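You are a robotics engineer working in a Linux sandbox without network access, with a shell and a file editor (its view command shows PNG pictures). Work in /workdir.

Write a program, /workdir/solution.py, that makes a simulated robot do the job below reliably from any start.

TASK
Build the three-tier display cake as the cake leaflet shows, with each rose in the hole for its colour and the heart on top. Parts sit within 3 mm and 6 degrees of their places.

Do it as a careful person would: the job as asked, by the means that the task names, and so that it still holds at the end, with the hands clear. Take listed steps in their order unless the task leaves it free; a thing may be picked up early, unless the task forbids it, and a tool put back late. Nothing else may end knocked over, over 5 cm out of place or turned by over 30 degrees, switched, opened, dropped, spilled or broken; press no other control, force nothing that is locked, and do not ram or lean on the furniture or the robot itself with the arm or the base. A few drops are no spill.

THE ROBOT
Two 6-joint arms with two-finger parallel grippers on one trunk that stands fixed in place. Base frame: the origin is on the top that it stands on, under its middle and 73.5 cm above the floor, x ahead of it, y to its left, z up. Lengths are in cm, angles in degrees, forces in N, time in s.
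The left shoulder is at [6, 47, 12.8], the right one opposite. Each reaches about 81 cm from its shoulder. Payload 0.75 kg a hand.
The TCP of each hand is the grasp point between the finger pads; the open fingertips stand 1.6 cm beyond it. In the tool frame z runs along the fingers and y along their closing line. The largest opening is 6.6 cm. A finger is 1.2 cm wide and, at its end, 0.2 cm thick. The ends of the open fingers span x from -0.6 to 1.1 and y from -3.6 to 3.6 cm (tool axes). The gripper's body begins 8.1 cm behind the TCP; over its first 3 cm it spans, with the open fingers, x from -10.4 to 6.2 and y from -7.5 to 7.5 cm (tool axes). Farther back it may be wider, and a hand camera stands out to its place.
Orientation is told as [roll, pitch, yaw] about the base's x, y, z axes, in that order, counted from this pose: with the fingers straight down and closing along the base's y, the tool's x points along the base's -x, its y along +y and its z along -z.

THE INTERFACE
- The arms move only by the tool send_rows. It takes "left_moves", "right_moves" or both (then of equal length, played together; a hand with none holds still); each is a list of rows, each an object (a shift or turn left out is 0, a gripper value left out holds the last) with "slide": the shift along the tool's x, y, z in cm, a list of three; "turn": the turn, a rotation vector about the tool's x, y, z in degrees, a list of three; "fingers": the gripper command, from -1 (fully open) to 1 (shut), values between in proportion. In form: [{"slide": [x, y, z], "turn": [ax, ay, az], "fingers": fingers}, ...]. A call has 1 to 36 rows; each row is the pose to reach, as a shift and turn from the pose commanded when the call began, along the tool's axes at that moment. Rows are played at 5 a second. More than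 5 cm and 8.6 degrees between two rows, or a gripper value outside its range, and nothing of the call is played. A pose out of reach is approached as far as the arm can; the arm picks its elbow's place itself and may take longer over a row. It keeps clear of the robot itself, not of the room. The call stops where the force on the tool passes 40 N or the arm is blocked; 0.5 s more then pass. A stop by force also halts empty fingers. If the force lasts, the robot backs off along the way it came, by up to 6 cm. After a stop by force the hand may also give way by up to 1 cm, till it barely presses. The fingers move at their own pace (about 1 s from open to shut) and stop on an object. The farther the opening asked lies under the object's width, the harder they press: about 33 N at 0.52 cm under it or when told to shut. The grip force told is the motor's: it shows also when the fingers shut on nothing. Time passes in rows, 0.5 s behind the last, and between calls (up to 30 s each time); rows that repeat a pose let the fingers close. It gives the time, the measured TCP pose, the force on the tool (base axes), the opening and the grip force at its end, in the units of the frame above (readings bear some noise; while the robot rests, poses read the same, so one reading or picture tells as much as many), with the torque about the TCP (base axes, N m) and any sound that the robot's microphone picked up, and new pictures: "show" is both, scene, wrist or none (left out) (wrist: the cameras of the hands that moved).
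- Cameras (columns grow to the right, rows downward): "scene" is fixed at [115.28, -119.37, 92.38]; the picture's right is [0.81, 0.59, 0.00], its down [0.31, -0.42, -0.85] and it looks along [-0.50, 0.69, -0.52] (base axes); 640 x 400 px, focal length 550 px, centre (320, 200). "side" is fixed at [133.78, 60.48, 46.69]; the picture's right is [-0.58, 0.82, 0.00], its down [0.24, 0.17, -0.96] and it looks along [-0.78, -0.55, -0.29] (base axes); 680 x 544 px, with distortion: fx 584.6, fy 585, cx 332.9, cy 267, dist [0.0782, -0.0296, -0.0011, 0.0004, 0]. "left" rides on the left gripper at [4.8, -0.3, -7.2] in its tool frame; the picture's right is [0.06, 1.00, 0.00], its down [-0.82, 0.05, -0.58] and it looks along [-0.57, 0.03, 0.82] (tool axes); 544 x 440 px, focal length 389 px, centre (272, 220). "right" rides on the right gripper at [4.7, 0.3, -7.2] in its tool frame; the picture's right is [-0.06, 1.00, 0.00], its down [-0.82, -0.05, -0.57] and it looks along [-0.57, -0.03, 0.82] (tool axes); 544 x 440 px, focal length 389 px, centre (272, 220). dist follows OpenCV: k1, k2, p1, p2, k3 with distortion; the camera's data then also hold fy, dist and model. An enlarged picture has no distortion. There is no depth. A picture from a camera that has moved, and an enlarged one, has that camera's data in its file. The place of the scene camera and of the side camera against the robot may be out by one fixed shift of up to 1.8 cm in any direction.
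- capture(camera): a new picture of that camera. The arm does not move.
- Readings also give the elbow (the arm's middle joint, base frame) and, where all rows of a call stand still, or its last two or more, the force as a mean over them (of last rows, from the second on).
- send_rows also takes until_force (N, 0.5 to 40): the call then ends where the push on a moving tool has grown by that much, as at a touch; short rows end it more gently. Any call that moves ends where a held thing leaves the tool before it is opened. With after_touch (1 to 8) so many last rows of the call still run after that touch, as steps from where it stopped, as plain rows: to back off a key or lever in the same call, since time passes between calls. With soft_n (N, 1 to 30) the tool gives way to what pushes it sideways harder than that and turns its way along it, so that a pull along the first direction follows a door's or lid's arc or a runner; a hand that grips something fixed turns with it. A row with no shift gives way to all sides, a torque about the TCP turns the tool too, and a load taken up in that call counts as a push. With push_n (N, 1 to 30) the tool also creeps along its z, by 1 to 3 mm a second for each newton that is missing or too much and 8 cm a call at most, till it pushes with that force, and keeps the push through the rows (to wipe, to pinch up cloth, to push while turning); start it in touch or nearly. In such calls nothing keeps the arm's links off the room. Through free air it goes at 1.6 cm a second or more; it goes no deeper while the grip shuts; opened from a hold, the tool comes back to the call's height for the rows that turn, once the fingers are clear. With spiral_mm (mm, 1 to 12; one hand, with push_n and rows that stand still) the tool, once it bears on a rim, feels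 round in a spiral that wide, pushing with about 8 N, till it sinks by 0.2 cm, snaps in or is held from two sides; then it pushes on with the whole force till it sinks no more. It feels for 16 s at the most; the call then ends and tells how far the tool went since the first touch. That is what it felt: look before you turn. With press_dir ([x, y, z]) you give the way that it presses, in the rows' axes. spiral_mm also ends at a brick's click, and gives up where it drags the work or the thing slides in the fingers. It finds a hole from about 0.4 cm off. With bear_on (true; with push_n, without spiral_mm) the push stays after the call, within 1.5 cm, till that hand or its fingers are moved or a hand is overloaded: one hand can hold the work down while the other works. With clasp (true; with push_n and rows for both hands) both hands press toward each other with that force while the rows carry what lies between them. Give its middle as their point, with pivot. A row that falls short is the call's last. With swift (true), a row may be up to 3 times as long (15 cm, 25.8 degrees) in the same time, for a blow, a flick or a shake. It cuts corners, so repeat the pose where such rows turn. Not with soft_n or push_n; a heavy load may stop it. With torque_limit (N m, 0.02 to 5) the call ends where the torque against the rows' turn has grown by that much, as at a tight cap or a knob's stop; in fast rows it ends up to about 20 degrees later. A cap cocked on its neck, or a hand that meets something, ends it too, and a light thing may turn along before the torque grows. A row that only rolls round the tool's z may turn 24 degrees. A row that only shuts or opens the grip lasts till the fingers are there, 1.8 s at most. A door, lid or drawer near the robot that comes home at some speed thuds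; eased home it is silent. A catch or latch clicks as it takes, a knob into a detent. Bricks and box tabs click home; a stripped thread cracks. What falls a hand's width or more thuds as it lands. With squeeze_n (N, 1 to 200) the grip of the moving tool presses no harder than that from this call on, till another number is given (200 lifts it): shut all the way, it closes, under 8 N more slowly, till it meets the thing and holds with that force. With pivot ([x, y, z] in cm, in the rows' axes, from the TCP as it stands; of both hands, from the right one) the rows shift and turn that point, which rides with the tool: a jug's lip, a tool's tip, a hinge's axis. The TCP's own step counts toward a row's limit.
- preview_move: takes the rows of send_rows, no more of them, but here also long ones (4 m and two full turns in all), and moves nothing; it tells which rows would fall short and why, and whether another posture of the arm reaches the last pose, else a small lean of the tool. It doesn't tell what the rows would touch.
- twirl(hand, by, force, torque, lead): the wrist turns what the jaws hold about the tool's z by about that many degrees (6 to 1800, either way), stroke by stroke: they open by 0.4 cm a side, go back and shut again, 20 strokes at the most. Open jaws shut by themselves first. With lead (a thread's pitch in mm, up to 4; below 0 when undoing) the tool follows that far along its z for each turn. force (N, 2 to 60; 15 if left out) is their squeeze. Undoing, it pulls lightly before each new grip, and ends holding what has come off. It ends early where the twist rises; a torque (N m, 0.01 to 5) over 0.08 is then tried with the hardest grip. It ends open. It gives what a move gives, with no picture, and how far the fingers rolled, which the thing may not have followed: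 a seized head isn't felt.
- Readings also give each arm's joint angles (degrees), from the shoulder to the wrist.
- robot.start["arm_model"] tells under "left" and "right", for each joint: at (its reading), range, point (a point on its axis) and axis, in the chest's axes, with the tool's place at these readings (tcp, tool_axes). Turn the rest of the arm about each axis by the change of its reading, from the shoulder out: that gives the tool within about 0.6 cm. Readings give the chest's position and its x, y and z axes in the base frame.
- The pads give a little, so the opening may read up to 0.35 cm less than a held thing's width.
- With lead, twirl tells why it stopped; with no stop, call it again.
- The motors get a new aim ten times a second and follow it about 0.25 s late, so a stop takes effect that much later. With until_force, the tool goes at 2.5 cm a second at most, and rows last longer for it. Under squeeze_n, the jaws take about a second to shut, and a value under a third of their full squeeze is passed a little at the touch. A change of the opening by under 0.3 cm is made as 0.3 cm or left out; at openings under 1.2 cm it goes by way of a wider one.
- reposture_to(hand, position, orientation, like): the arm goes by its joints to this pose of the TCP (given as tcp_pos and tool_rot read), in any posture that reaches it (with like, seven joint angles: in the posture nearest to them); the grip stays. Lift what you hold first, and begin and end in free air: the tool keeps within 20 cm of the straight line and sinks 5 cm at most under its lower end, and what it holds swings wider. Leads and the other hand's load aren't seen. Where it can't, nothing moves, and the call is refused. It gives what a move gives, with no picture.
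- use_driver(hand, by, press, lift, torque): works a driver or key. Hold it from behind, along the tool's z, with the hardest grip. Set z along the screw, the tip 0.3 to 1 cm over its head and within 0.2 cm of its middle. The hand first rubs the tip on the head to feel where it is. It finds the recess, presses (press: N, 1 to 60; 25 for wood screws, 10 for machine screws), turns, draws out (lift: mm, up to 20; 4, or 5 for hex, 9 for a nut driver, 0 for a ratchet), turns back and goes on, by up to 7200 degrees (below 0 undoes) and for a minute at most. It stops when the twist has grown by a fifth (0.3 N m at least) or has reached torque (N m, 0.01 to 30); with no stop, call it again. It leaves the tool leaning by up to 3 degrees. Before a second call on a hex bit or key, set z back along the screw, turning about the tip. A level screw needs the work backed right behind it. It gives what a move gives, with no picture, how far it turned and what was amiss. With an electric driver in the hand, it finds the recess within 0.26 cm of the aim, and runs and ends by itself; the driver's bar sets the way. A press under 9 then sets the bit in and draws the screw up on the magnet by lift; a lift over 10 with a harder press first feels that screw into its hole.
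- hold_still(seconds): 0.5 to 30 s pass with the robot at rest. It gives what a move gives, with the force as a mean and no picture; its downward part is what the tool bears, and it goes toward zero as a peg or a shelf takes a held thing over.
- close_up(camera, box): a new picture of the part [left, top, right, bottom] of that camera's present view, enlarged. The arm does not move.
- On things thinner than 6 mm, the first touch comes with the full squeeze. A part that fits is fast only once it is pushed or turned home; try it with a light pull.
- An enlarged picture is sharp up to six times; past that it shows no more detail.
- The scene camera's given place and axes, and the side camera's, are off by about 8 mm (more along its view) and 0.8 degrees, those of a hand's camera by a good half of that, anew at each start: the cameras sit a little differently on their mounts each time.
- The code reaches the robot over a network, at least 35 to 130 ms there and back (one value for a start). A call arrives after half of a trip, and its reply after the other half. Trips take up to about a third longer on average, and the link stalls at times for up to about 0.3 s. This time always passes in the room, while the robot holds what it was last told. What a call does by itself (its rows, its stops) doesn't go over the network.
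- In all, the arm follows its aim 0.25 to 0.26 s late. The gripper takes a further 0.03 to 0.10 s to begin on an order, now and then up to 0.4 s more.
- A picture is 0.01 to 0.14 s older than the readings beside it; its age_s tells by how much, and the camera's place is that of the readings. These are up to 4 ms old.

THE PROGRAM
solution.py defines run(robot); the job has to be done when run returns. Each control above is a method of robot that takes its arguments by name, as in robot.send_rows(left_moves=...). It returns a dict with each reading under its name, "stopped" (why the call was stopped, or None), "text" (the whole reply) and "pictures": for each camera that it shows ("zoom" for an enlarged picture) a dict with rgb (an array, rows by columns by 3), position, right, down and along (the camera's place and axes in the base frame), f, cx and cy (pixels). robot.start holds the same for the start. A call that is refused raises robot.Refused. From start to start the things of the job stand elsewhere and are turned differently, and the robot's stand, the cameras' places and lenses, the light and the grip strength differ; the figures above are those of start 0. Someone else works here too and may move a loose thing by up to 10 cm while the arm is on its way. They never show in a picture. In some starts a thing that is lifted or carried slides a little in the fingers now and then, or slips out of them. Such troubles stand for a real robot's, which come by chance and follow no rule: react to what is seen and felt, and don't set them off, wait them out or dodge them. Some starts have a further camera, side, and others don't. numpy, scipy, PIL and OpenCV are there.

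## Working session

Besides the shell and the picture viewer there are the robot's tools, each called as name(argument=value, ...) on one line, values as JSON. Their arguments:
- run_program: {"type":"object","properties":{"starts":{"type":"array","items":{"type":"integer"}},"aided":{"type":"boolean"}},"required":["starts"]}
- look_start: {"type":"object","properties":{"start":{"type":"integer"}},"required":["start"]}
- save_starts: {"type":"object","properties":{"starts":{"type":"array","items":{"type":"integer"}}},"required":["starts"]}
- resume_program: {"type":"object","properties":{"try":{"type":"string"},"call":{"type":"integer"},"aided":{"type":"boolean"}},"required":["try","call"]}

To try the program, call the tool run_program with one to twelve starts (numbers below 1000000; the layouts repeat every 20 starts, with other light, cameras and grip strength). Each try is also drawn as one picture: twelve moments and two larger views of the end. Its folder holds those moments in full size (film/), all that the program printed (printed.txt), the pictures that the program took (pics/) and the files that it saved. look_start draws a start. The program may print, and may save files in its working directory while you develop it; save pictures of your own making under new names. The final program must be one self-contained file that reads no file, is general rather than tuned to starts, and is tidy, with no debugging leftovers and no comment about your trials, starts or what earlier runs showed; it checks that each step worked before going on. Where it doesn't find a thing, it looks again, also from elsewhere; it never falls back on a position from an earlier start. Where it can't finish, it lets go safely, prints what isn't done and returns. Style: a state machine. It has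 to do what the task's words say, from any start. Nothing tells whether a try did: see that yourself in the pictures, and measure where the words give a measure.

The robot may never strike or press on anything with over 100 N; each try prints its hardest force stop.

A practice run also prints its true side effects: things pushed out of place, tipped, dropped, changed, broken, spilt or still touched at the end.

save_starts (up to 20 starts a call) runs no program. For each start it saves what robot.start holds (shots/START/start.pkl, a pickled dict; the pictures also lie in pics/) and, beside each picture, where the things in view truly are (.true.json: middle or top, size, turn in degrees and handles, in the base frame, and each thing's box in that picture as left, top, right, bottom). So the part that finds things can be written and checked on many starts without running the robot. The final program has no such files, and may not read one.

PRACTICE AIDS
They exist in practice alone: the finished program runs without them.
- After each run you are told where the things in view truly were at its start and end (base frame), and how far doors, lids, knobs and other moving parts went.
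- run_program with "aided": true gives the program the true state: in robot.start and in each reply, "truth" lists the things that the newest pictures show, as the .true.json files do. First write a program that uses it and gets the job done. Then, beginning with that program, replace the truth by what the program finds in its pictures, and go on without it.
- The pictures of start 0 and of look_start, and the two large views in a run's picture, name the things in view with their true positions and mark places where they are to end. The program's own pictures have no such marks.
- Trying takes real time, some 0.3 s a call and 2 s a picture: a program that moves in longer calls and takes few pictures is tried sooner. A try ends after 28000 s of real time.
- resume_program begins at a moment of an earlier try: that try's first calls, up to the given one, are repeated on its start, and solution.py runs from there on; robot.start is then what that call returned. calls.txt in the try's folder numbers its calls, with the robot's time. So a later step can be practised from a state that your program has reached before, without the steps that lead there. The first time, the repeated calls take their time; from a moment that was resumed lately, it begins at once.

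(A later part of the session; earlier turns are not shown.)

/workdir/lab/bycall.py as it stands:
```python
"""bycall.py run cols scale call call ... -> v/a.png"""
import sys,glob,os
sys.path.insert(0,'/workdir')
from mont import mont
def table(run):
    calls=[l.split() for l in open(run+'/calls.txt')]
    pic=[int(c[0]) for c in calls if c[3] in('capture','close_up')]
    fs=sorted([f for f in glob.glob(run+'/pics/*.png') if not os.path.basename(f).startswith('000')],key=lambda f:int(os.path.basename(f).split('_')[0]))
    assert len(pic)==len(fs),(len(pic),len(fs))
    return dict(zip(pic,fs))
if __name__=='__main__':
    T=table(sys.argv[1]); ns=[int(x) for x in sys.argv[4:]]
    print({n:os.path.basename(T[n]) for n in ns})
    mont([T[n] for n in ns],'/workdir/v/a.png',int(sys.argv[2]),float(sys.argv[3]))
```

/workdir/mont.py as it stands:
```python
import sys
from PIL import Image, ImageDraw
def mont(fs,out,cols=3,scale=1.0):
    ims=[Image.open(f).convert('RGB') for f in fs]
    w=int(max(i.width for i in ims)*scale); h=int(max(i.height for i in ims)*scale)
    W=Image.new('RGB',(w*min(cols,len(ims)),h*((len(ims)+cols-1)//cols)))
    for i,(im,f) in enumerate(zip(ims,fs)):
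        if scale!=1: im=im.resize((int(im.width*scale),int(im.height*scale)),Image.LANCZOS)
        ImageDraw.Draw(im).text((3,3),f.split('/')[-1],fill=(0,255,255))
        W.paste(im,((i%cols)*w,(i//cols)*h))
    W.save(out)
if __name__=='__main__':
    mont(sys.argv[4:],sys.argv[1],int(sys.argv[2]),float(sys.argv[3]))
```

View /workdir/v/b.png

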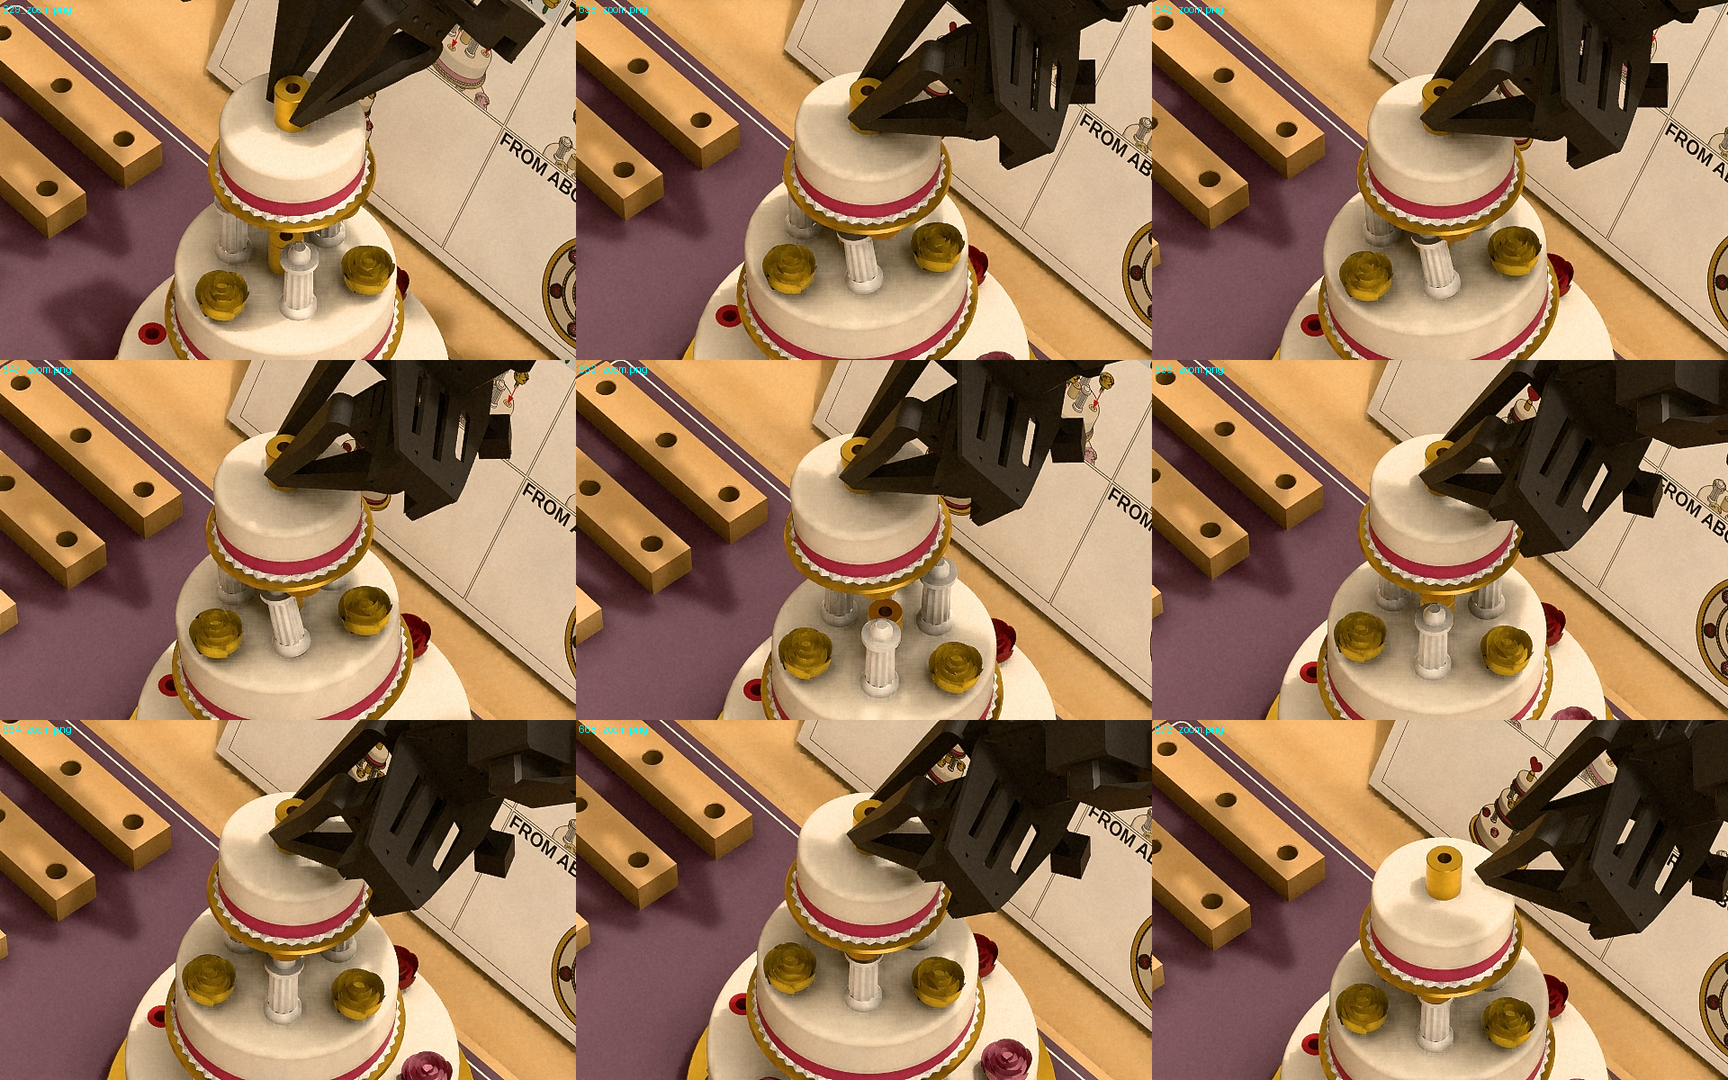

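View /workdir/v/a.png

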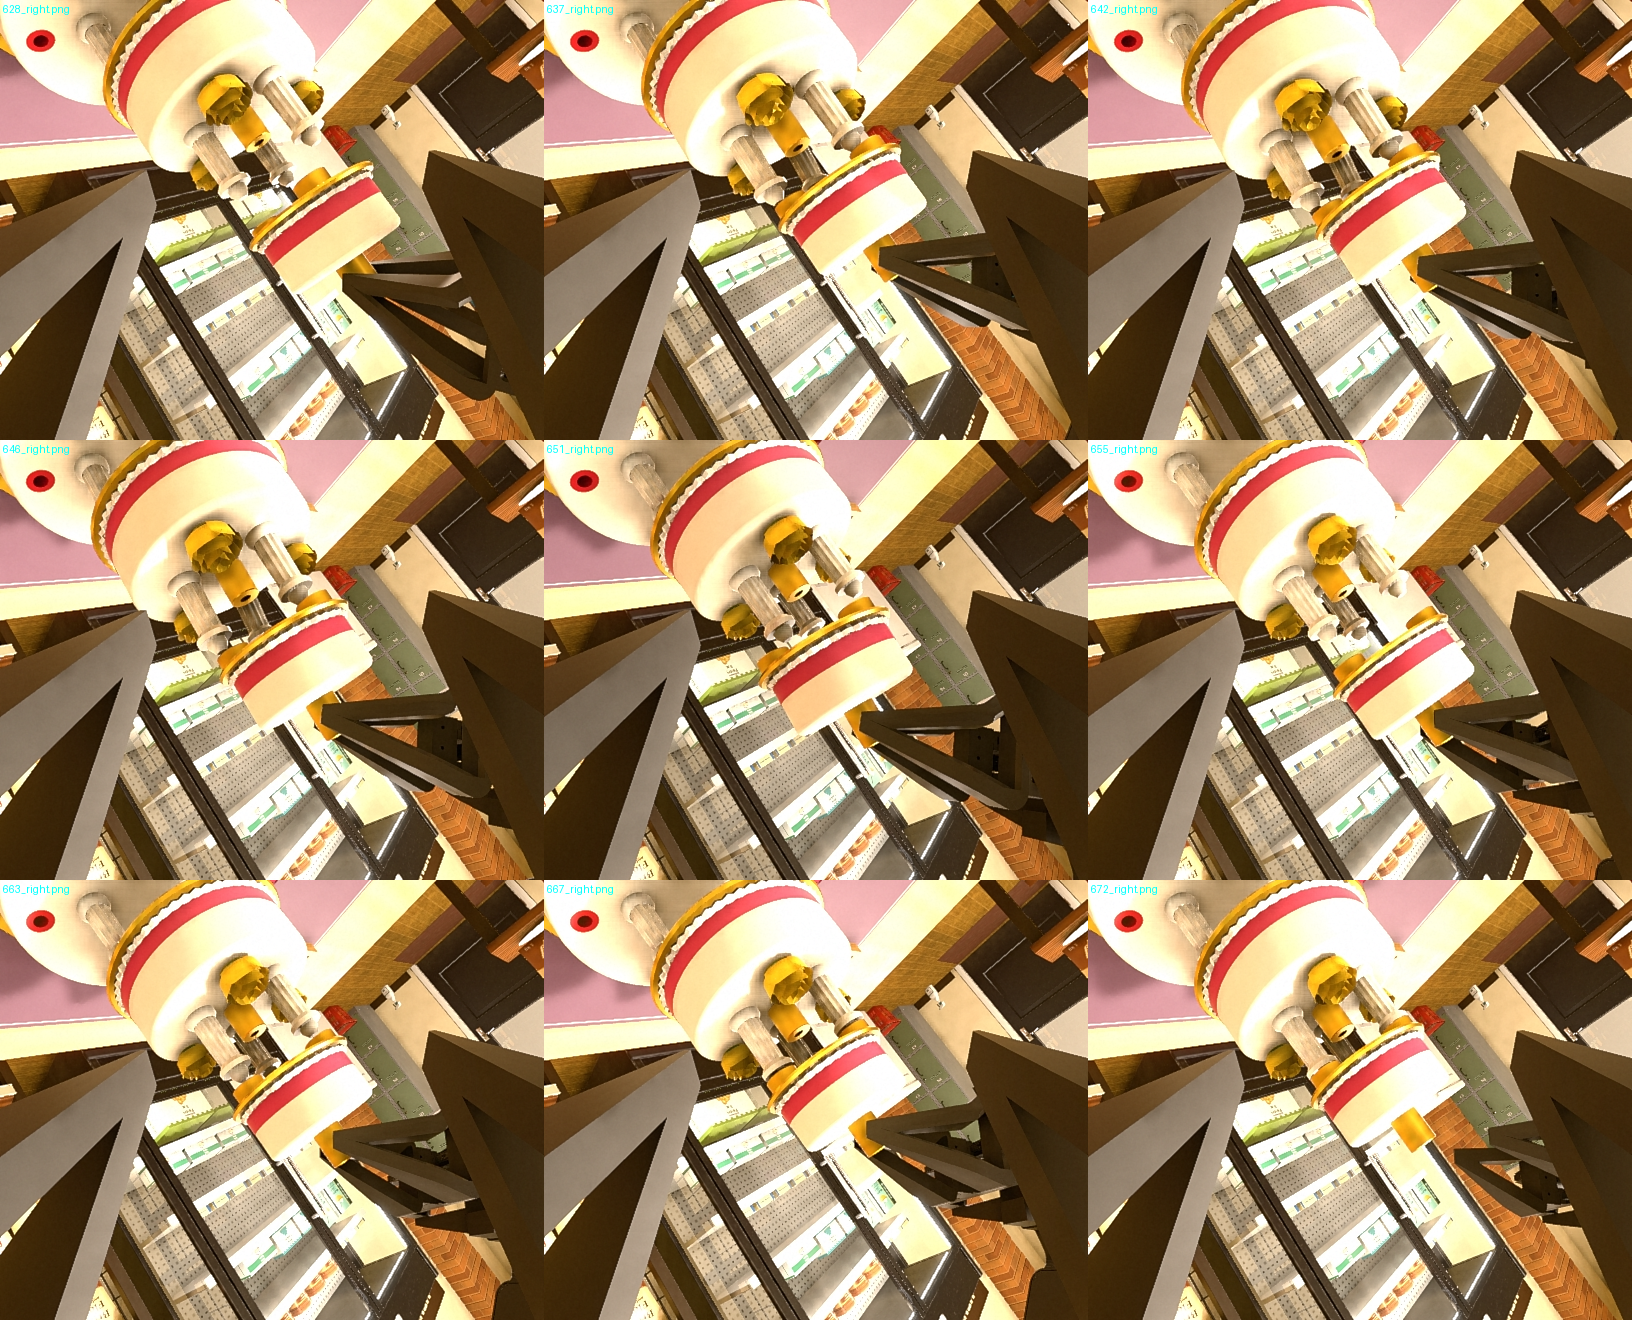

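```bash
cd /workdir && awk '$2>385 && $2<500' runs/030_start349/calls.txt | awk '{printf "%s:%s:%s ", $1,$2,substr($4,1,4)}' | fold -w 220; echo; cat src/70_plan.py
```

```text
264:386.8:send 265:388.0:send 266:388.2:capt 267:388.2:clos 268:390.1:send 269:390.2:capt 270:390.2:clos 271:393.1:send 272:395.6:send 273:395.7:capt 274:395.8:clos 275:401.9:send 276:402.7:send 277:406.9:send 278:406.9:
capt 279:407.0:clos 280:409.3:send 281:409.4:capt 282:409.4:clos 283:411.4:send 284:411.5:capt 285:411.6:clos 286:413.2:send 287:414.4:send 288:415.5:send 289:416.7:send 290:420.2:send 291:422.4:send 292:423.8:send 293:4
23.8:capt 294:423.9:clos 295:428.8:send 296:428.9:capt 297:428.9:clos 298:430.9:send 299:432.1:send 300:433.4:send 301:434.6:send 302:435.8:send 303:436.9:send 304:438.1:send 305:439.2:send 306:440.4:send 307:440.4:capt 
308:440.5:clos 309:442.5:send 310:442.6:capt 311:442.6:clos 312:446.1:send 313:446.1:capt 314:446.2:clos 315:449.0:send 316:451.4:send 317:451.4:capt 318:451.5:clos 319:458.4:send 320:461.4:send 321:461.4:capt 322:461.5:
clos 323:462.8:clos 324:465.8:send 325:465.9:capt 326:467.6:send 327:467.7:capt 328:469.1:clos 329:469.5:clos 330:469.9:clos 331:472.0:clos 332:474.3:send 333:474.4:capt 334:475.9:send 335:476.0:capt 336:477.1:clos 337:4
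77.4:clos 338:477.9:clos 339:484.7:send 340:488.9:send 341:488.9:capt 342:489.0:clos 343:491.0:send 344:491.1:capt 345:491.1:clos 346:492.9:send 347:494.1:send 348:496.4:send 349:499.2:send 350:499.2:capt 351:499.3:clos 

# ---------------------------------------------------------------------------------------------- places

SUNK = {"pillar": 1.8, "red": 1.67, "pink": 1.67, "yellow": 1.67, "heart": 1.76, "middle": 0.7, "top": 0.7}
PILLAR_RISE = 4.0  # from a tier's top to the feet of the next
SYMMETRY = {"heart": 2, "middle": 3, "top": 3}  # how many turns of a part about its axis fit its place
LYING = {"pillar": (90, 1.0), "heart": (97, 0.7), **dict.fromkeys(ROSES, (85, 1.25))}  # the axis' tilt, the middle's height
LEAFLET_STEPS = [("bottom", ("pillar",)), ("bottom", ("pink", "red")), ("bottom", ("middle",)), ("middle", ("pillar",)),
                 ("middle", ("yellow",)), ("middle", ("top",)), ("top", ("heart",))]


class Place(Thing):
    """Where a part of some kind can be put on a bearer.  `sunk` is how deep it goes in; at 0 it only lies there."""

    def __init__(self, kind, bearer, offset, sunk):
        super().__init__(bearer.at @ offset, bearer=bearer)
        self.kind, self.sunk, self.final = kind, sunk, bearer.kind in TIER_TOP
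        self.key = bearer.kind, *offset[:2, 3].round()
        self.turns = SYMMETRY[kind] if kind in SYMMETRY and (self.final or not sunk) else len(SPINS)
        self.drops = (0, 1.0) if kind in ROSES and self.final else (0,)  # a stem that is well in slides home by itself

    def filled(self):
        """A part as it will sit here."""
        part = Body(self.kind, self.at)
        part.seat = self
        return part

    def holds(self, body):
        """Whether a body sits in this place, as far as pictures can tell."""
        if body.kind != self.kind:
            return False
        at = inverse(self.at) @ body.at
        turned = wrap(bearing(at[:3, 0]), 360 / SYMMETRY[self.kind]) if self.kind in SYMMETRY else 0
        tilt_limit = 14 if self.kind in ROSES else 5
        middle = np.array([0, 0, 2.7]) if self.kind in ROSES else body.shape.middle
        return length(apply(at, middle) - middle) < 0.27 and angle_between(at[:3, 2], UP) < tilt_limit and abs(turned) < 6


@functools.cache
def places_on(tier, kind):
    """The places on a tier for a kind of part.  The heart faces the pink rose that is nearest to the board's front."""
    if kind == "heart":
        offsets = [pose(UP * (KNOB_TOP[tier.kind] - SUNK[kind]), spin(2, -120 * round(bearing(tier.at[:3, 0]) / 120)))]
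    elif kind in TIER_TOP:
        offsets = [pose(UP * (TIER_TOP[tier.kind] + PILLAR_RISE))]
    else:
        offsets = [pose(hole + UP * (TIER_TOP[tier.kind] - SUNK[kind])) for hole in HOLES[tier.kind][kind]]
    return [Place(kind, tier, offset, SUNK[kind]) for offset in offsets]


def resting_places(part, board, bodies):
    """Where a part can be put down to be taken anew: free bores of the racks first, then free spots to lie on."""
    kind, loose = part.kind, [body for body in bodies if body.kind not in ("table", "board")]

    def room(points):
        return np.min([body.distance(apply(board.at, points), 9) for body in loose], 0)

    if kind in SMALL_PARTS:
        bores = np.array([(x, y + offset, top) for x, y, _, _, top, radius, offsets in RACKS for offset in offsets
                          if (radius > 0.5) == (kind == "pillar")])
        for bore in bores[room(bores) > 2]:
            place = Place(kind, board, pose(bore - SUNK[kind] * UP), SUNK[kind])
            if part.failures[place.key] < 2:
                yield place
    shape = SHAPES[kind]
    spots = np.array(list(itertools.product(np.arange(-17, 19, 1.0), np.arange(-50, 51, 1.0), [0])))
    beyond = np.maximum(np.maximum(MAT_X[0] - spots[:, 0], spots[:, 0] - MAT_X[1]), np.abs(spots[:, 1]) - MAT_Y[1])
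    spots[:, 2] = np.where(beyond < 0, BOARD_TOP, 0)
    racks = np.min([length(np.maximum(np.abs(spots[:, :2] - (x, y)) - (wide, long), 0)) for x, y, wide, long, *_ in RACKS], 0)
    free = np.minimum.reduce([room(spots + UP), racks + 1, np.abs(beyond - 0.4) + 1]) - shape.radius
    free[apply(board.at, spots)[:, 0] > 62] = 0
    worth = np.minimum(free, 3) - 0.02 * np.abs(spots[:, 1]) - 0.5 * (beyond > 0)
    rest = pose(LYING[kind][1] * UP, spin(1, LYING[kind][0])) @ pose(-shape.middle) if kind in LYING else pose()
    for _ in range(14):
        best = np.where(free > 0.7, worth, -np.inf).argmax()
        if free[best] > 0.7:
            free[length(spots - spots[best]) < 7] = 0
            for angle in range(0, 360 if kind in SMALL_PARTS else 120, 30):
                place = Place(kind, board, pose(spots[best], spin(2, angle)) @ rest, 0)
                if part.bearer or length(place.middle - part.at[:3, 3]) > 1.5:
                    yield place


# ---------------------------------------------------------------------------------------------- grasps

PAD = np.array([0.45, 0, 1.0])  # where the fingers are to bear on a part, in the tool's axes
SPINS = np.arange(0, 360, 10)
TILTS = (-112, -100, -80, -66, -57, -54, -45, -35, -20, 0, 15, 27, 36, 43, 50, 56, 62, 68, 75, 82, 90, 105, 112, 120, 140, 160)
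FOOT_TILTS = (-160, -140, -112, -100, -90, 90, 105, 120, 140, 160)
FINGER_ROOM = 0.3  # the least between each open finger and the part
STAND_OFF = 4.5  # how far the hand keeps from a grasp before and after it
FINGER_GAP, HAND_GAP = 0.3, 1.3  # the gaps to other things that count as one unit of safety
BALL_EXCESS = 0.3  # how far the balls stand out over the hand that they cover


@dataclasses.dataclass
class Grip:
    """A way to pinch a part about a centre (y, z), with the closing line leaning out of the part's level.

    The hand can turn about that line (tilts) and about the part's axis (spins).  The pads lie `short` of the centre.
    """

    centre: tuple
    width: float
    worth: float = 0
    lean: float = 0
    short: float = 0
    spins: tuple = tuple(SPINS)
    tilts: tuple = TILTS
    stagger: float = 0  # shifts the spins from one tilt to the next, so that a narrow gap isn't missed
    trust: float = 1  # scales the safety, so that a weak hold is used only where there is no room for a better one

    def tools(self, tilt):
        """The tool's poses in the part's axes, for all spins."""
        pad = pose([-self.short * np.sign(tilt), *self.centre], spin(0, self.lean) @ tool_rot(0, tilt))
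        return pose(rot=spin(2, SPINS + self.stagger * tilt)) @ pad @ pose(-PAD)


ROSE_GRIPS = [Grip((0, 2.9), 2.6), *(Grip((0, 2.7), 2.6, -0.5, lean, tilts=TILTS[3:19]) for lean in (20, -20)),
              *(Grip((0, 2.6), 2.6, -0.8, lean, tilts=range(52, 64), stagger=2.5) for lean in (42, -42)),
              *(Grip((0, 1.85), 3.7, -0.7, lean, tilts=(90,)) for lean in (90, -90))]
GRIPS = {
    "pillar": [Grip((0, 3.5), 1.8, 0.2), Grip((0, 4.2), 1.8), Grip((0, 3.85), 1.5, short=0.4, trust=0.3),
               Grip((0, 5.65), 2.0, short=0.4, trust=0.3), Grip((0, 0.85), 1.15, short=0.3, tilts=FOOT_TILTS, trust=0.3)],
    "heart": [Grip((0, 4.4), 0.62, 0.3, spins=(90, 270)), Grip((0, 4.9), 4.5, 0.1, spins=(0, 180)),
              Grip((0, 4.9), 4.5, 0, 0, 0.45, (0, 180)), Grip((0, 0.85), 0.56, short=0.2, tilts=FOOT_TILTS, trust=0.15),
              *(Grip((0.56 * side, 4.44), 3.8, -0.3, 45 * side, 0.45, (0, 180)) for side in (1, -1))],
    "middle": [Grip((0, 6.4), 1.74, tilts=TILTS[9:19])], "top": [Grip((0, 5.8), 1.74, tilts=TILTS[9:19])],
    **dict.fromkeys(ROSES, ROSE_GRIPS)}


class Grasps:
    """The ways to hold a kind of part: a table of tool poses in the part's axes, by grip and tilt and then by spin."""

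    def __init__(self, kind):
        rows = [(grip, tilt) for grip in GRIPS[kind] for tilt in grip.tilts]
        self.kind, self.widths = kind, np.array([grip.width for grip, _ in rows])
        self.tools = np.array([grip.tools(tilt) for grip, tilt in rows])
        self.allowed = np.array([np.isin(SPINS, grip.spins) for grip, _ in rows])
        self.trust = np.array([grip.trust for grip, _ in rows])[:, None]
        self.worth = np.array([grip.worth - 0.006 * abs(tilt - 48) for grip, tilt in rows])[:, None]

    def safety(self, arm, at, bodies, allowed=True):
        """For each grasp on a part at a pose how safe the arm's posture is; 1 is ample, under 0 it can't be."""
        tools = at @ self.tools
        result = np.where(allowed, spare_travel(arm.joints_for(tools)), -1)
        for width in np.unique(self.widths):
            some = (result > 0) & (self.widths == width)[:, None]
            if some.any():
                result[some] = tool_safety(arm, tools[some], width + 2 * FINGER_ROOM, bodies, Body(self.kind, at))
        return result

    def at_rest(self, arm, at, bodies):
        """For each grasp how safely the part can be picked up from a pose."""
        return self.safety(arm, at, bodies, self.allowed) * self.trust

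    def at_place(self, arm, place, bodies):
        """For each grasp how safely the part can be put in a place, at the best of its turns there."""
        table = np.max([self.safety(arm, raised(place.at, drop * UP), bodies) - 0.1 * drop for drop in place.drops], 0)
        return np.max([np.roll(table, shift, 1) for shift in range(0, len(SPINS), len(SPINS) // place.turns)], 0)

    def best(self, *tables):
        """The index of the best grasp for all of the tables, and its least safety."""
        least = np.min(tables, 0)
        merit = np.minimum(least, 1.2) + 0.1 * np.sum(tables, 0) + self.worth * np.clip(least, 0, 1)
        index = np.unravel_index(merit.argmax(), merit.shape)
        return index, least[index]


grasps_of = functools.cache(Grasps)


def tool_safety(arm, tools, opening, bodies, part):
    """How safe the arm is at tool poses where its open fingers stand about a part."""
    q = arm.joints_for(tools)
    result = np.minimum(spare_travel(q), spare_travel(arm.joints_for(raised(tools, 2 * UP))) + 0.5).clip(None, 2)
    some = result > 0
    result[some] = np.minimum(result[some], finger_clearance(tools[some], opening, bodies, 2 * FINGER_GAP) / FINGER_GAP)
    some = result > 0
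    result[some] = np.minimum(result[some], hand_safety(arm.balls(q[some], opening), bodies + [part]))
    return result


def hand_safety(balls, bodies):
    """How safe sets of balls are among the bodies.  If there is no other way, they may graze what stands firm."""
    firm = [body for body in bodies if body.kind in ("table", "board", "bottom")]
    to_firm, to_rest = ((clearance(balls, some, 2 * HAND_GAP) + BALL_EXCESS) / HAND_GAP for some in (firm, set(bodies) - set(firm)))
    return np.minimum(to_rest, np.maximum(to_firm, 0.1 + 0.3 * to_firm))


# ---------------------------------------------------------------------------------------------- planning

@dataclasses.dataclass
class Transfer:
    """A part that an arm is to take by a grasp (an index into the table) and put in a place."""

    arm: Arm
    part: Body
    place: Place
    grasp: tuple
    safety: float

    def __lt__(self, other):
        return self.safety < other.safety

    @property
    def tool(self):
        """The tool's pose in the part's axes."""
        return grasps_of(self.part.kind).tools[self.grasp]

    @property
    def width(self):
        return grasps_of(self.part.kind).widths[self.grasp[0]]


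class Planner:
    """Chooses transfers among bodies as they lie now, or as they will lie later."""

    def __init__(self, arms, board, bodies):
        self.arms, self.board, self.bodies = arms, board, bodies
        self.loose = [body for body in bodies if body.kind in SUNK and not body.seat]
        self.picking, self.placing = functools.cache(self.picking), functools.cache(self.placing)

    def others(self, part):
        return [body for body in self.bodies if body is not part]

    def picking(self, arm, part):
        table = grasps_of(part.kind).at_rest(arm, part.at, self.others(part))
        return np.minimum(table, 2 - 0.35 * part.failures[arm.side])

    def placing(self, arm, place):
        middle = apply(place.at, SHAPES[place.kind].middle)
        return grasps_of(place.kind).at_place(arm, place, [body for body in self.bodies if length(body.middle - middle) > 1.5])

    def is_blocked(self, part, place):
        """Whether another loose part lies where this one is to go."""
        balls = moved_balls(raised(place.at, place.sunk * UP), body_balls(part.kind))
        return clearance(balls[None], set(self.loose) - {part}, 1)[0] < 0.3

    def direct(self, part, place):
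        """The safest way to bring a part to a place in one go."""
        best, free = grasps_of(part.kind).best, not self.is_blocked(part, place)
        return max(Transfer(arm, part, place, *best(self.picking(arm, part), free * self.placing(arm, place))) for arm in self.arms)

    def amended(self, transfer, tool):
        """The transfer by the best of the grasps that are like a pose of the tool."""
        arm, part, grasps = transfer.arm, transfer.part, grasps_of(transfer.part.kind)
        apart = length(turn_of((inverse(tool) @ part.at @ grasps.tools)[..., :3, :3].reshape(-1, 3, 3))).reshape(grasps.allowed.shape)
        like = grasps.allowed & (apart < 15) & (grasps.widths == transfer.width)[:, None]
        picking = np.minimum(grasps.safety(arm, part.at, self.others(part), like), 1.3) * (1 - apart.clip(0, 15) / 40)
        return Transfer(arm, part, transfer.place, *grasps.best(picking, self.placing(arm, transfer.place).clip(0.05)))

    def allotted(self, parts, places):
        """Direct transfers that fill the places with parts of their kinds, shared out so that all are safest."""
        transfers = []
        for kind in sorted({place.kind for place in places}):
            table = [[self.direct(part, place) for place in places if place.kind == kind] for part in parts if part.kind == kind]
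            if table:
                costs = [[-min(max(t.safety, 0), 1) ** 0.5 - 0.01 * t.safety for t in row] for row in table]
                transfers += [table[row][column] for row, column in zip(*linear_sum_assignment(costs))]
        return transfers

    def urgency(self, transfer, places):
        """How hard the transfer would be once the other places are filled."""
        grasps = grasps_of(transfer.part.kind)
        filled = self.others(transfer.part) + [place.filled() for place in places if place is not transfer.place]
        later = grasps.best(self.picking(transfer.arm, transfer.part), grasps.at_place(transfer.arm, transfer.place, filled))
        return 0.01 * length(transfer.place.middle - transfer.arm.shoulder) - min(later[1], 1)

    def aside(self, part, onward=lambda rest: 1.0, enough=1.0, later=()):
        """The safest transfer to a resting place, or None.  `onward` tells how safely the part can go on from there."""
        grasps, others, best = grasps_of(part.kind), self.others(part), None
        takers = [arm for arm in self.arms if self.picking(arm, part).max() > 0]
        ease = min(max(self.picking(arm, part).max() for arm in self.arms) / 1.15, 1)
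        for rest in resting_places(part, self.board, others + list(later)) if takers else ():
            first = max(Transfer(arm, part, rest, *grasps.best(self.picking(arm, part) / ease, grasps.at_place(arm, rest, others)))
                        for arm in takers)
            if first.safety > (best.safety if best else 0):
                first.safety = min(first.safety, onward(rest))
                best = first if first.safety > (best.safety if best else 0) else best
            if best and best.safety >= enough:
                break
        return best and dataclasses.replace(best, safety=min(best.safety, self.picking(best.arm, part)[best.grasp]))

    def detour(self, part, place, then):
        """A transfer to a resting place from which the part can go on to its place, among the bodies of a later plan."""
        grasps, later = grasps_of(part.kind), then.others(part)
        givers = [arm for arm in self.arms if then.placing(arm, place).max() > 0]

        def onward(rest):
            return max(grasps.best(grasps.at_rest(arm, rest.at, later), then.placing(arm, place))[1] for arm in givers)

        return givers and self.aside(part, onward, min(1, max(then.placing(arm, place).max() for arm in givers) - 0.1), later)

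    def clearing(self, parts, places):
        """A transfer that takes a loose part out of the way between the other parts and their places, or None."""
        for other in self.loose:
            rest = [part for part in parts if part is not other]
            if any(length(thing.middle - other.middle) < other.radius + 9 for thing in rest + places):
                then = Planner(self.arms, self.board, self.others(other))
                if any(transfer.safety > 0.35 for transfer in then.allotted(rest, places)) and (transfer := self.aside(other)):
                    return transfer
        return None

    def choose(self, parts, places):
        """The next transfer toward filling the places, or None."""
        transfers, indirect = self.allotted(parts, places), None
        for needed in (0.7, 0.35, 0.02) if transfers else ():
            if safe := [transfer for transfer in transfers if transfer.safety >= needed]:
                return max(safe, key=lambda transfer: self.urgency(transfer, places))
            if indirect is None:
                pairs = {part: place for part in parts for place in places if place.kind == part.kind}
                pairs |= {transfer.part: transfer.place for transfer in transfers}
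                indirect = [self.detour(part, place, self) for part, place in pairs.items() if not self.is_blocked(part, place)]
                indirect = [transfer for transfer in indirect + [self.clearing(parts, places)] if transfer]
            if indirect and max(indirect).safety >= max(needed, max(transfers).safety + np.clip(max(transfers).safety, 0, 0.2)):
                return max(indirect)
        return None

    def foresee(self, steps, tiers):
        """A transfer that fetches a part early which the growing cake would put out of reach, or None.

        `steps` are the leaflet's steps that are left, `tiers` the tiers that are in the cake.
        """
        cake, tiers = [body for body in self.bodies if body not in self.loose], dict(tiers)
        for index, (tier, kinds) in enumerate(steps):
            places = [place for kind in kinds for place in places_on(tiers[tier], kind)]
            later = {kind for _, others in steps[index + 1:] for kind in others} - set(kinds)
            then = Planner(self.arms, self.board, cake + [part for part in self.loose if part.kind in later])
            for transfer in then.allotted(self.loose, places) if index else ():
                detour = transfer.safety < 0.6 and self.detour(transfer.part, transfer.place, then)
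                if detour and detour.safety > max(transfer.safety + np.clip(transfer.safety, 0, 0.25), 0.02):
                    return detour
            placed = [place.filled() for place in places]
            cake, tiers = cake + placed, tiers | {body.kind: body for body in placed}
        return None

    def set_down(self, arm, places):
        """The first of some places in which the arm can put what it holds, or else the safest: the part's pose there."""
        part, best = arm.held, (0, None)
        for place in places:
            turns = pose(rot=spin(2, np.arange(place.turns) * 360 / place.turns))
            poses = np.concatenate([raised(place.at, drop * UP) @ turns for drop in place.drops])
            tools = poses @ inverse(part.offset)
            safety = tool_safety(arm, tools, arm.opening + 2 * FINGER_ROOM, self.others(part), Body(part.kind, place.at))
            merit = np.minimum(safety, 1.3) - 0.2 * np.repeat(place.drops, place.turns)
            index = (merit - 0.002 * np.abs(arm.joints_for(tools) - arm.q).max(1)).argmax()
            if safety[index] > best[0]:
                best = safety[index], Thing(poses[index], bearer=place)
            if best[0] > (0.02 if place.final else 0.6):
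                break
        return best[1]


def widest_opening(tool, width, bodies):
    """The opening that leaves the fingers as much room to a part between them as to the things about it."""
    rooms = np.array([1.0, 0.8, 0.65, 0.5, 0.4, FINGER_ROOM])
    gaps = [min(finger_clearance(tool[None], width + 2 * room, bodies, 2)[0],
                clearance(moved_balls(tool[None], carriage_balls(width + 2 * room)), bodies, 2)[0] + BALL_EXCESS) for room in rooms]
    return min(width + 2 * rooms[(np.minimum(rooms, gaps) + 0.25 * rooms).argmax()], FULL_OPENING)


def way_out(arm, tool, bodies):
    """The freest straight way for the open hand from a pose, between back along the fingers and upward."""
    ways = unit([UP * share - tool[:3, 2] * (1 - share) for share in (0, 0.3, 0.6, 1)])
    merits = []
    for way in ways:
        tools = np.array([raised(tool, way * far) for far in (0.7, 1.4, 2.2, 3.2, STAND_OFF)])
        q = arm.joints_for(tools)
        merits.append(min(finger_clearance(tools, arm.opening_asked, bodies, 0.5).min(), spare_travel(q).min(),
                          clearance(arm.balls(q, arm.opening_asked), bodies, 1.5).min() / 3) - 0.03 * len(merits))
    return ways[np.argmax(merits)]


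def viewpoints(arm, point, away, elevations, other_eye, bodies, screens):
    """Joints, clear of the bodies, at which the hand's camera sees a point past the screens; the nearest come first."""
    count = 1500
    outward = (spin(2, RANDOM.uniform(0, 360, count)) @ spin(1, 90 - RANDOM.uniform(*elevations, count)))[..., 2]
    eyes = point + outward * RANDOM.uniform(away, 1.25 * away, (count, 1))
    roll = np.where(RANDOM.random(count) < 0.6, RANDOM.normal(0, 20, count), RANDOM.uniform(-180, 180, count))
    rot = tool_rot(bearing(-outward), angle_between(outward, UP), roll) @ spin(1, 27)
    tools = pose(eyes - rot @ CAMERA_IN_TOOL, rot)
    q = arm.joints_for(tools)
    good = (spare_travel(q) > 1) & (np.abs(q[:, 3]) < 125) & (np.abs(tools[:, :2, 3] - [50, 0]) < [28, 60]).all(1)
    good &= np.abs(outward @ unit(other_eye - point)) < 0.87
    good[good] = arm.gaps(q[good], bodies, 3) > 2.8
    sight = np.linspace(point + 4 * outward[good], eyes[good], 12, axis=1)
    good[good] = clearance(np.pad(sight, ((0, 0), (0, 0), (0, 1))), screens, 1) > 0.8
    return sorted(q[good][:12], key=lambda joints: np.abs(joints - arm.q).max())
```

```bash
cd /workdir && python3 lab/bycall.py runs/030_start349 3 1 321 322 323 325 327 333
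```

```text
{321: '358_right.png', 322: '359_zoom.png', 323: '360_zoom.png', 325: '362_right.png', 327: '364_right.png', 333: '371_right.png'}
```

View /workdir/v/a.png

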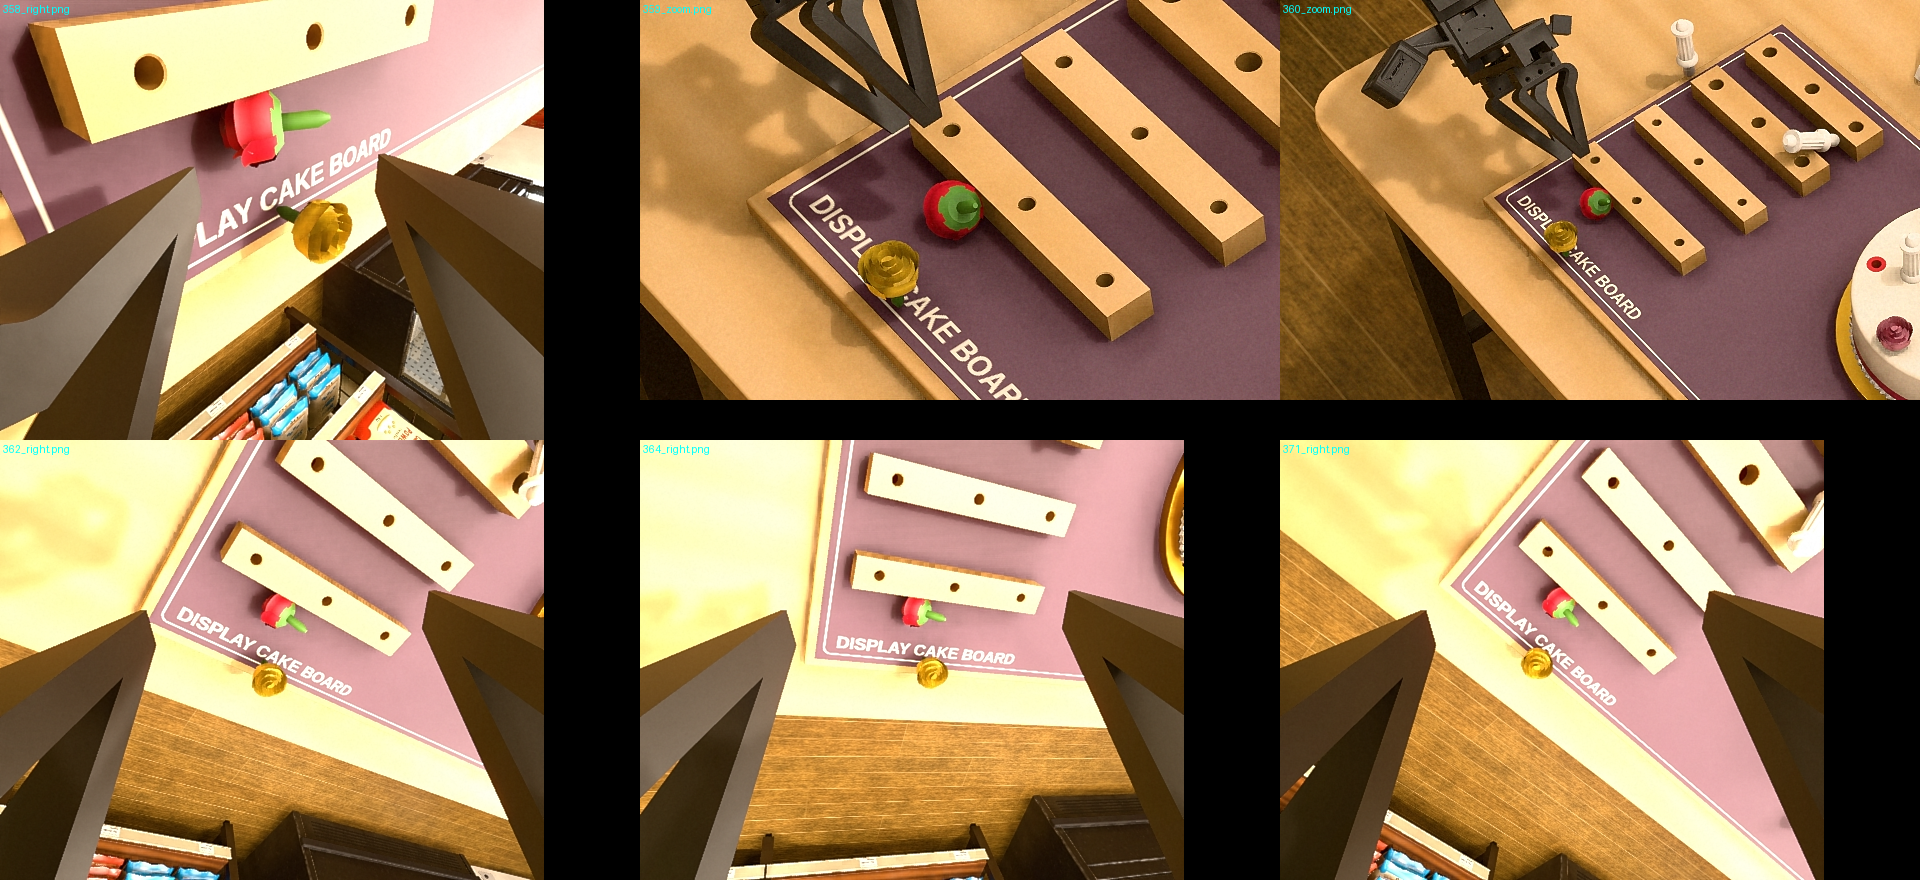

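```bash
cd /workdir && cat lab/l2.py | head -30; cat lab/h9.py; grep -n "^def \|^class \|    def " src/30_views.py; sed -n '/^class View/,/def project/p' src/30_views.py; sed -n '/^def adjust/,/^def /p' src/30_views.py | head -12
```

```text
"""labels the pictures of state-machine runs: l2.py name run ...   (aided runs: the truth corrects beliefs)"""
from see import *
from label import render,ball_mask,Writer,blend
KIND={'bottom tier':'bottom','middle tier':'middle','pillar':'pillar','red rose':'red','pink rose':'pink','yellow rose':'yellow'}
MID=dict(bottom=2.9,middle=3.7,pillar=3.25,red=1.85,pink=1.85,yellow=1.85)
seek=S.Outline.seek
def use_raw(on): S.Outline.seek=raw_edges if on else seek
def centre(b): return S.apply(b.at,[0,0,MID[b.kind]])
def placed(b,c,axis): R=S.turn_onto(b.axis,axis)@b.at[:3,:3]; return S.pose(c-R[:,2]*MID[b.kind],R)
def with_tilt(axis,tilt,closing=None):
    """axes with the true tilt, nearest first"""
    A=S.heading(np.arange(0,360,2.))*np.sin(np.radians(tilt))+np.cos(np.radians(tilt))*S.UP
    return A[np.argmin(S.angle_between(A,axis))]
def raw_ag(V,b,B): return S.agreement([o.seek(3) for o in S.outlines_of(V,[b],B)])
def fill_in(run,K,F):
    """gives looks that lack the heart its likeliest pose"""
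    has=[(k['n'],x) for k in K for x in k['bodies'] if x[0]=='heart']
    if not has:
        V=[]
        for k in [k for k in K if k['tag']=='survey'][:32]:
            v,B=view_of(k,F[k['n']]); c=v.chances; l=render(v,B)[0][::2,::2]
            for a,b in((S.RED,S.HEART),(S.YELLOW,S.PIN)):
                m=cv2.dilate((l==a).astype(np.uint8),np.ones((7,7)))==0; c[m,b]+=c[m,a]; c[m,a]=0
            V.append(v)
        use_raw(0); s=S.Search(V,B); H=[s.refine('heart',at) for at in s.likely_poses('heart',S.SEARCH_AREA)]; use_raw(1)
        for h in H: h.doubt=S.spread(.3,8); S.adjust(V,[h],[h],(6,4,3),B); h.a=raw_ag(V,h,B)
        print('hearts',[(h.middle,h.axis,round(h.a,2)) for h in H])
        if H: has=[(0,('heart',max(H,key=lambda h:h.a).at,0,''))]
    for k in K:
        if has and not any(x[0]=='heart' for x in k['bodies']):
from h6 import *
R=pickle.load(open('hard.pkl','rb')); R=[r for r in R if r[2] in sys.argv[3:]]
np.random.default_rng(0).shuffle(R); T0=time.time()
for L,step,k,at,pk in R[int(sys.argv[1])::2]:
    if time.time()-T0>float(sys.argv[2]): break
    arms,BF,B0=world(L); step=LAST[k] if step or k=='heart' else 0; h=S.Body(k,at); B=[b for b in BF if getattr(b,'step',-1)<step]+[h]
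    place=[b for b in BF if getattr(b,'step',-1)==step][0].seat; out=[]; t0=time.time(); m=h.middle
    for n in range(4):
        P=S.Planner(arms,B[0],B+[S.Table]); t=P.choose([h],[place])
        if t is None: out.append('NONE pick %.2f'%max(P.picking(a,h).max() for a in arms)); break
        out.append('%s%.2f(w%.2f)'%('' if t.place.final else 'R' if t.place.sunk else 'L',t.safety,t.width)); h.at=t.place.at
        if t.place.final: break
    print(L,k,m.round(),*out,'t%d'%(time.time()-t0),flush=True)
4:def camera_pose(picture):
9:class View(Thing):
12:    def __init__(self, picture, bearer=None, offset=np.eye(4)):
20:    def chances(self):
24:    def tones(self):
30:    def eye(self):
33:    def local(self, points):
37:    def project(self, points):
41:    def rays(self, pixels):
45:    def shows(self, points, border=0):
50:    def may_show(self, body):
56:    def chances_at(self, pixels):
60:    def chances_in_sight(self, points, bodies):
66:    def detail(self, thing):
70:    def screens(self):
75:class Outline:
78:    def __init__(self, body, view, others=(), spacing=5.0):
101:    def contrast(self):
111:    def seek(self, reach):
128:    def sharpen(self, some, pixels, reach):
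146:    def misfit(self):
156:    def matched(self):
162:def step_rates(points, rate, about):
167:def outlines_of(views, bodies, others, spacing=6.0):
175:def adjust(views, bodies, free, reaches, others=None, start=None):
212:def agreement(outlines):
217:def rough_camera(view, bodies):
class View(Thing):
    """A labelled picture at the pose of its camera (axes: right, down, along), with the robot's parts in its way."""

    def __init__(self, picture, bearer=None, offset=np.eye(4)):
        super().__init__(bearer.at @ offset if bearer else camera_pose(picture), spread(1.5, 1), bearer)
        self.f, self.centre = picture["f"], np.array([picture["cx"], picture["cy"]]) - 0.5
        self.rgb = np.asarray(picture["rgb"])
        self.size = np.array(self.rgb.shape[1::-1])
        self.riders, self.obstacles, self.arm, self.is_sure = [], [], None, True

    def chances(self):
        return LABELLER.chances(self.rgb)

    def tones(self):
        """The brightness and two colour differences, smoothed a little."""
        mix = np.array([[0.27, 0.27, 0.27], [1.4, 0, -1.4], [0.8, -1.6, 0.8]], np.float32)
        return cv2.GaussianBlur(self.rgb @ mix.T, (0, 0), 0.8)

    @property
    def eye(self):
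        return self.at[:3, 3]

    def local(self, points):
        at = self.at
        return (points - at[:3, 3]) @ at[:3, :3]

    def project(self, points):
def adjust(views, bodies, free, reaches, others=None, start=None):
    """Moves the free things till the bodies' outlines lie on the edges of the labels, and lessens their doubt.

    Their present poses and doubts are the prior; `start` may give other poses to begin from.  It returns the outlines.
    """
    slots = {item: np.arange(6 * i, 6 * i + 6) for i, item in enumerate(free)}
    priors = [(Thing(item.at, bearer=item.bearer), np.linalg.inv(item.doubt)) for item in free]
    for item, at in zip(free, start or ()):
        item.at = at
    for reach in reaches:
        outlines = [outline.seek(reach) for outline in outlines_of(views, bodies, bodies if others is None else others)]
        for share in (0.5, 0.3, 0.2):
```

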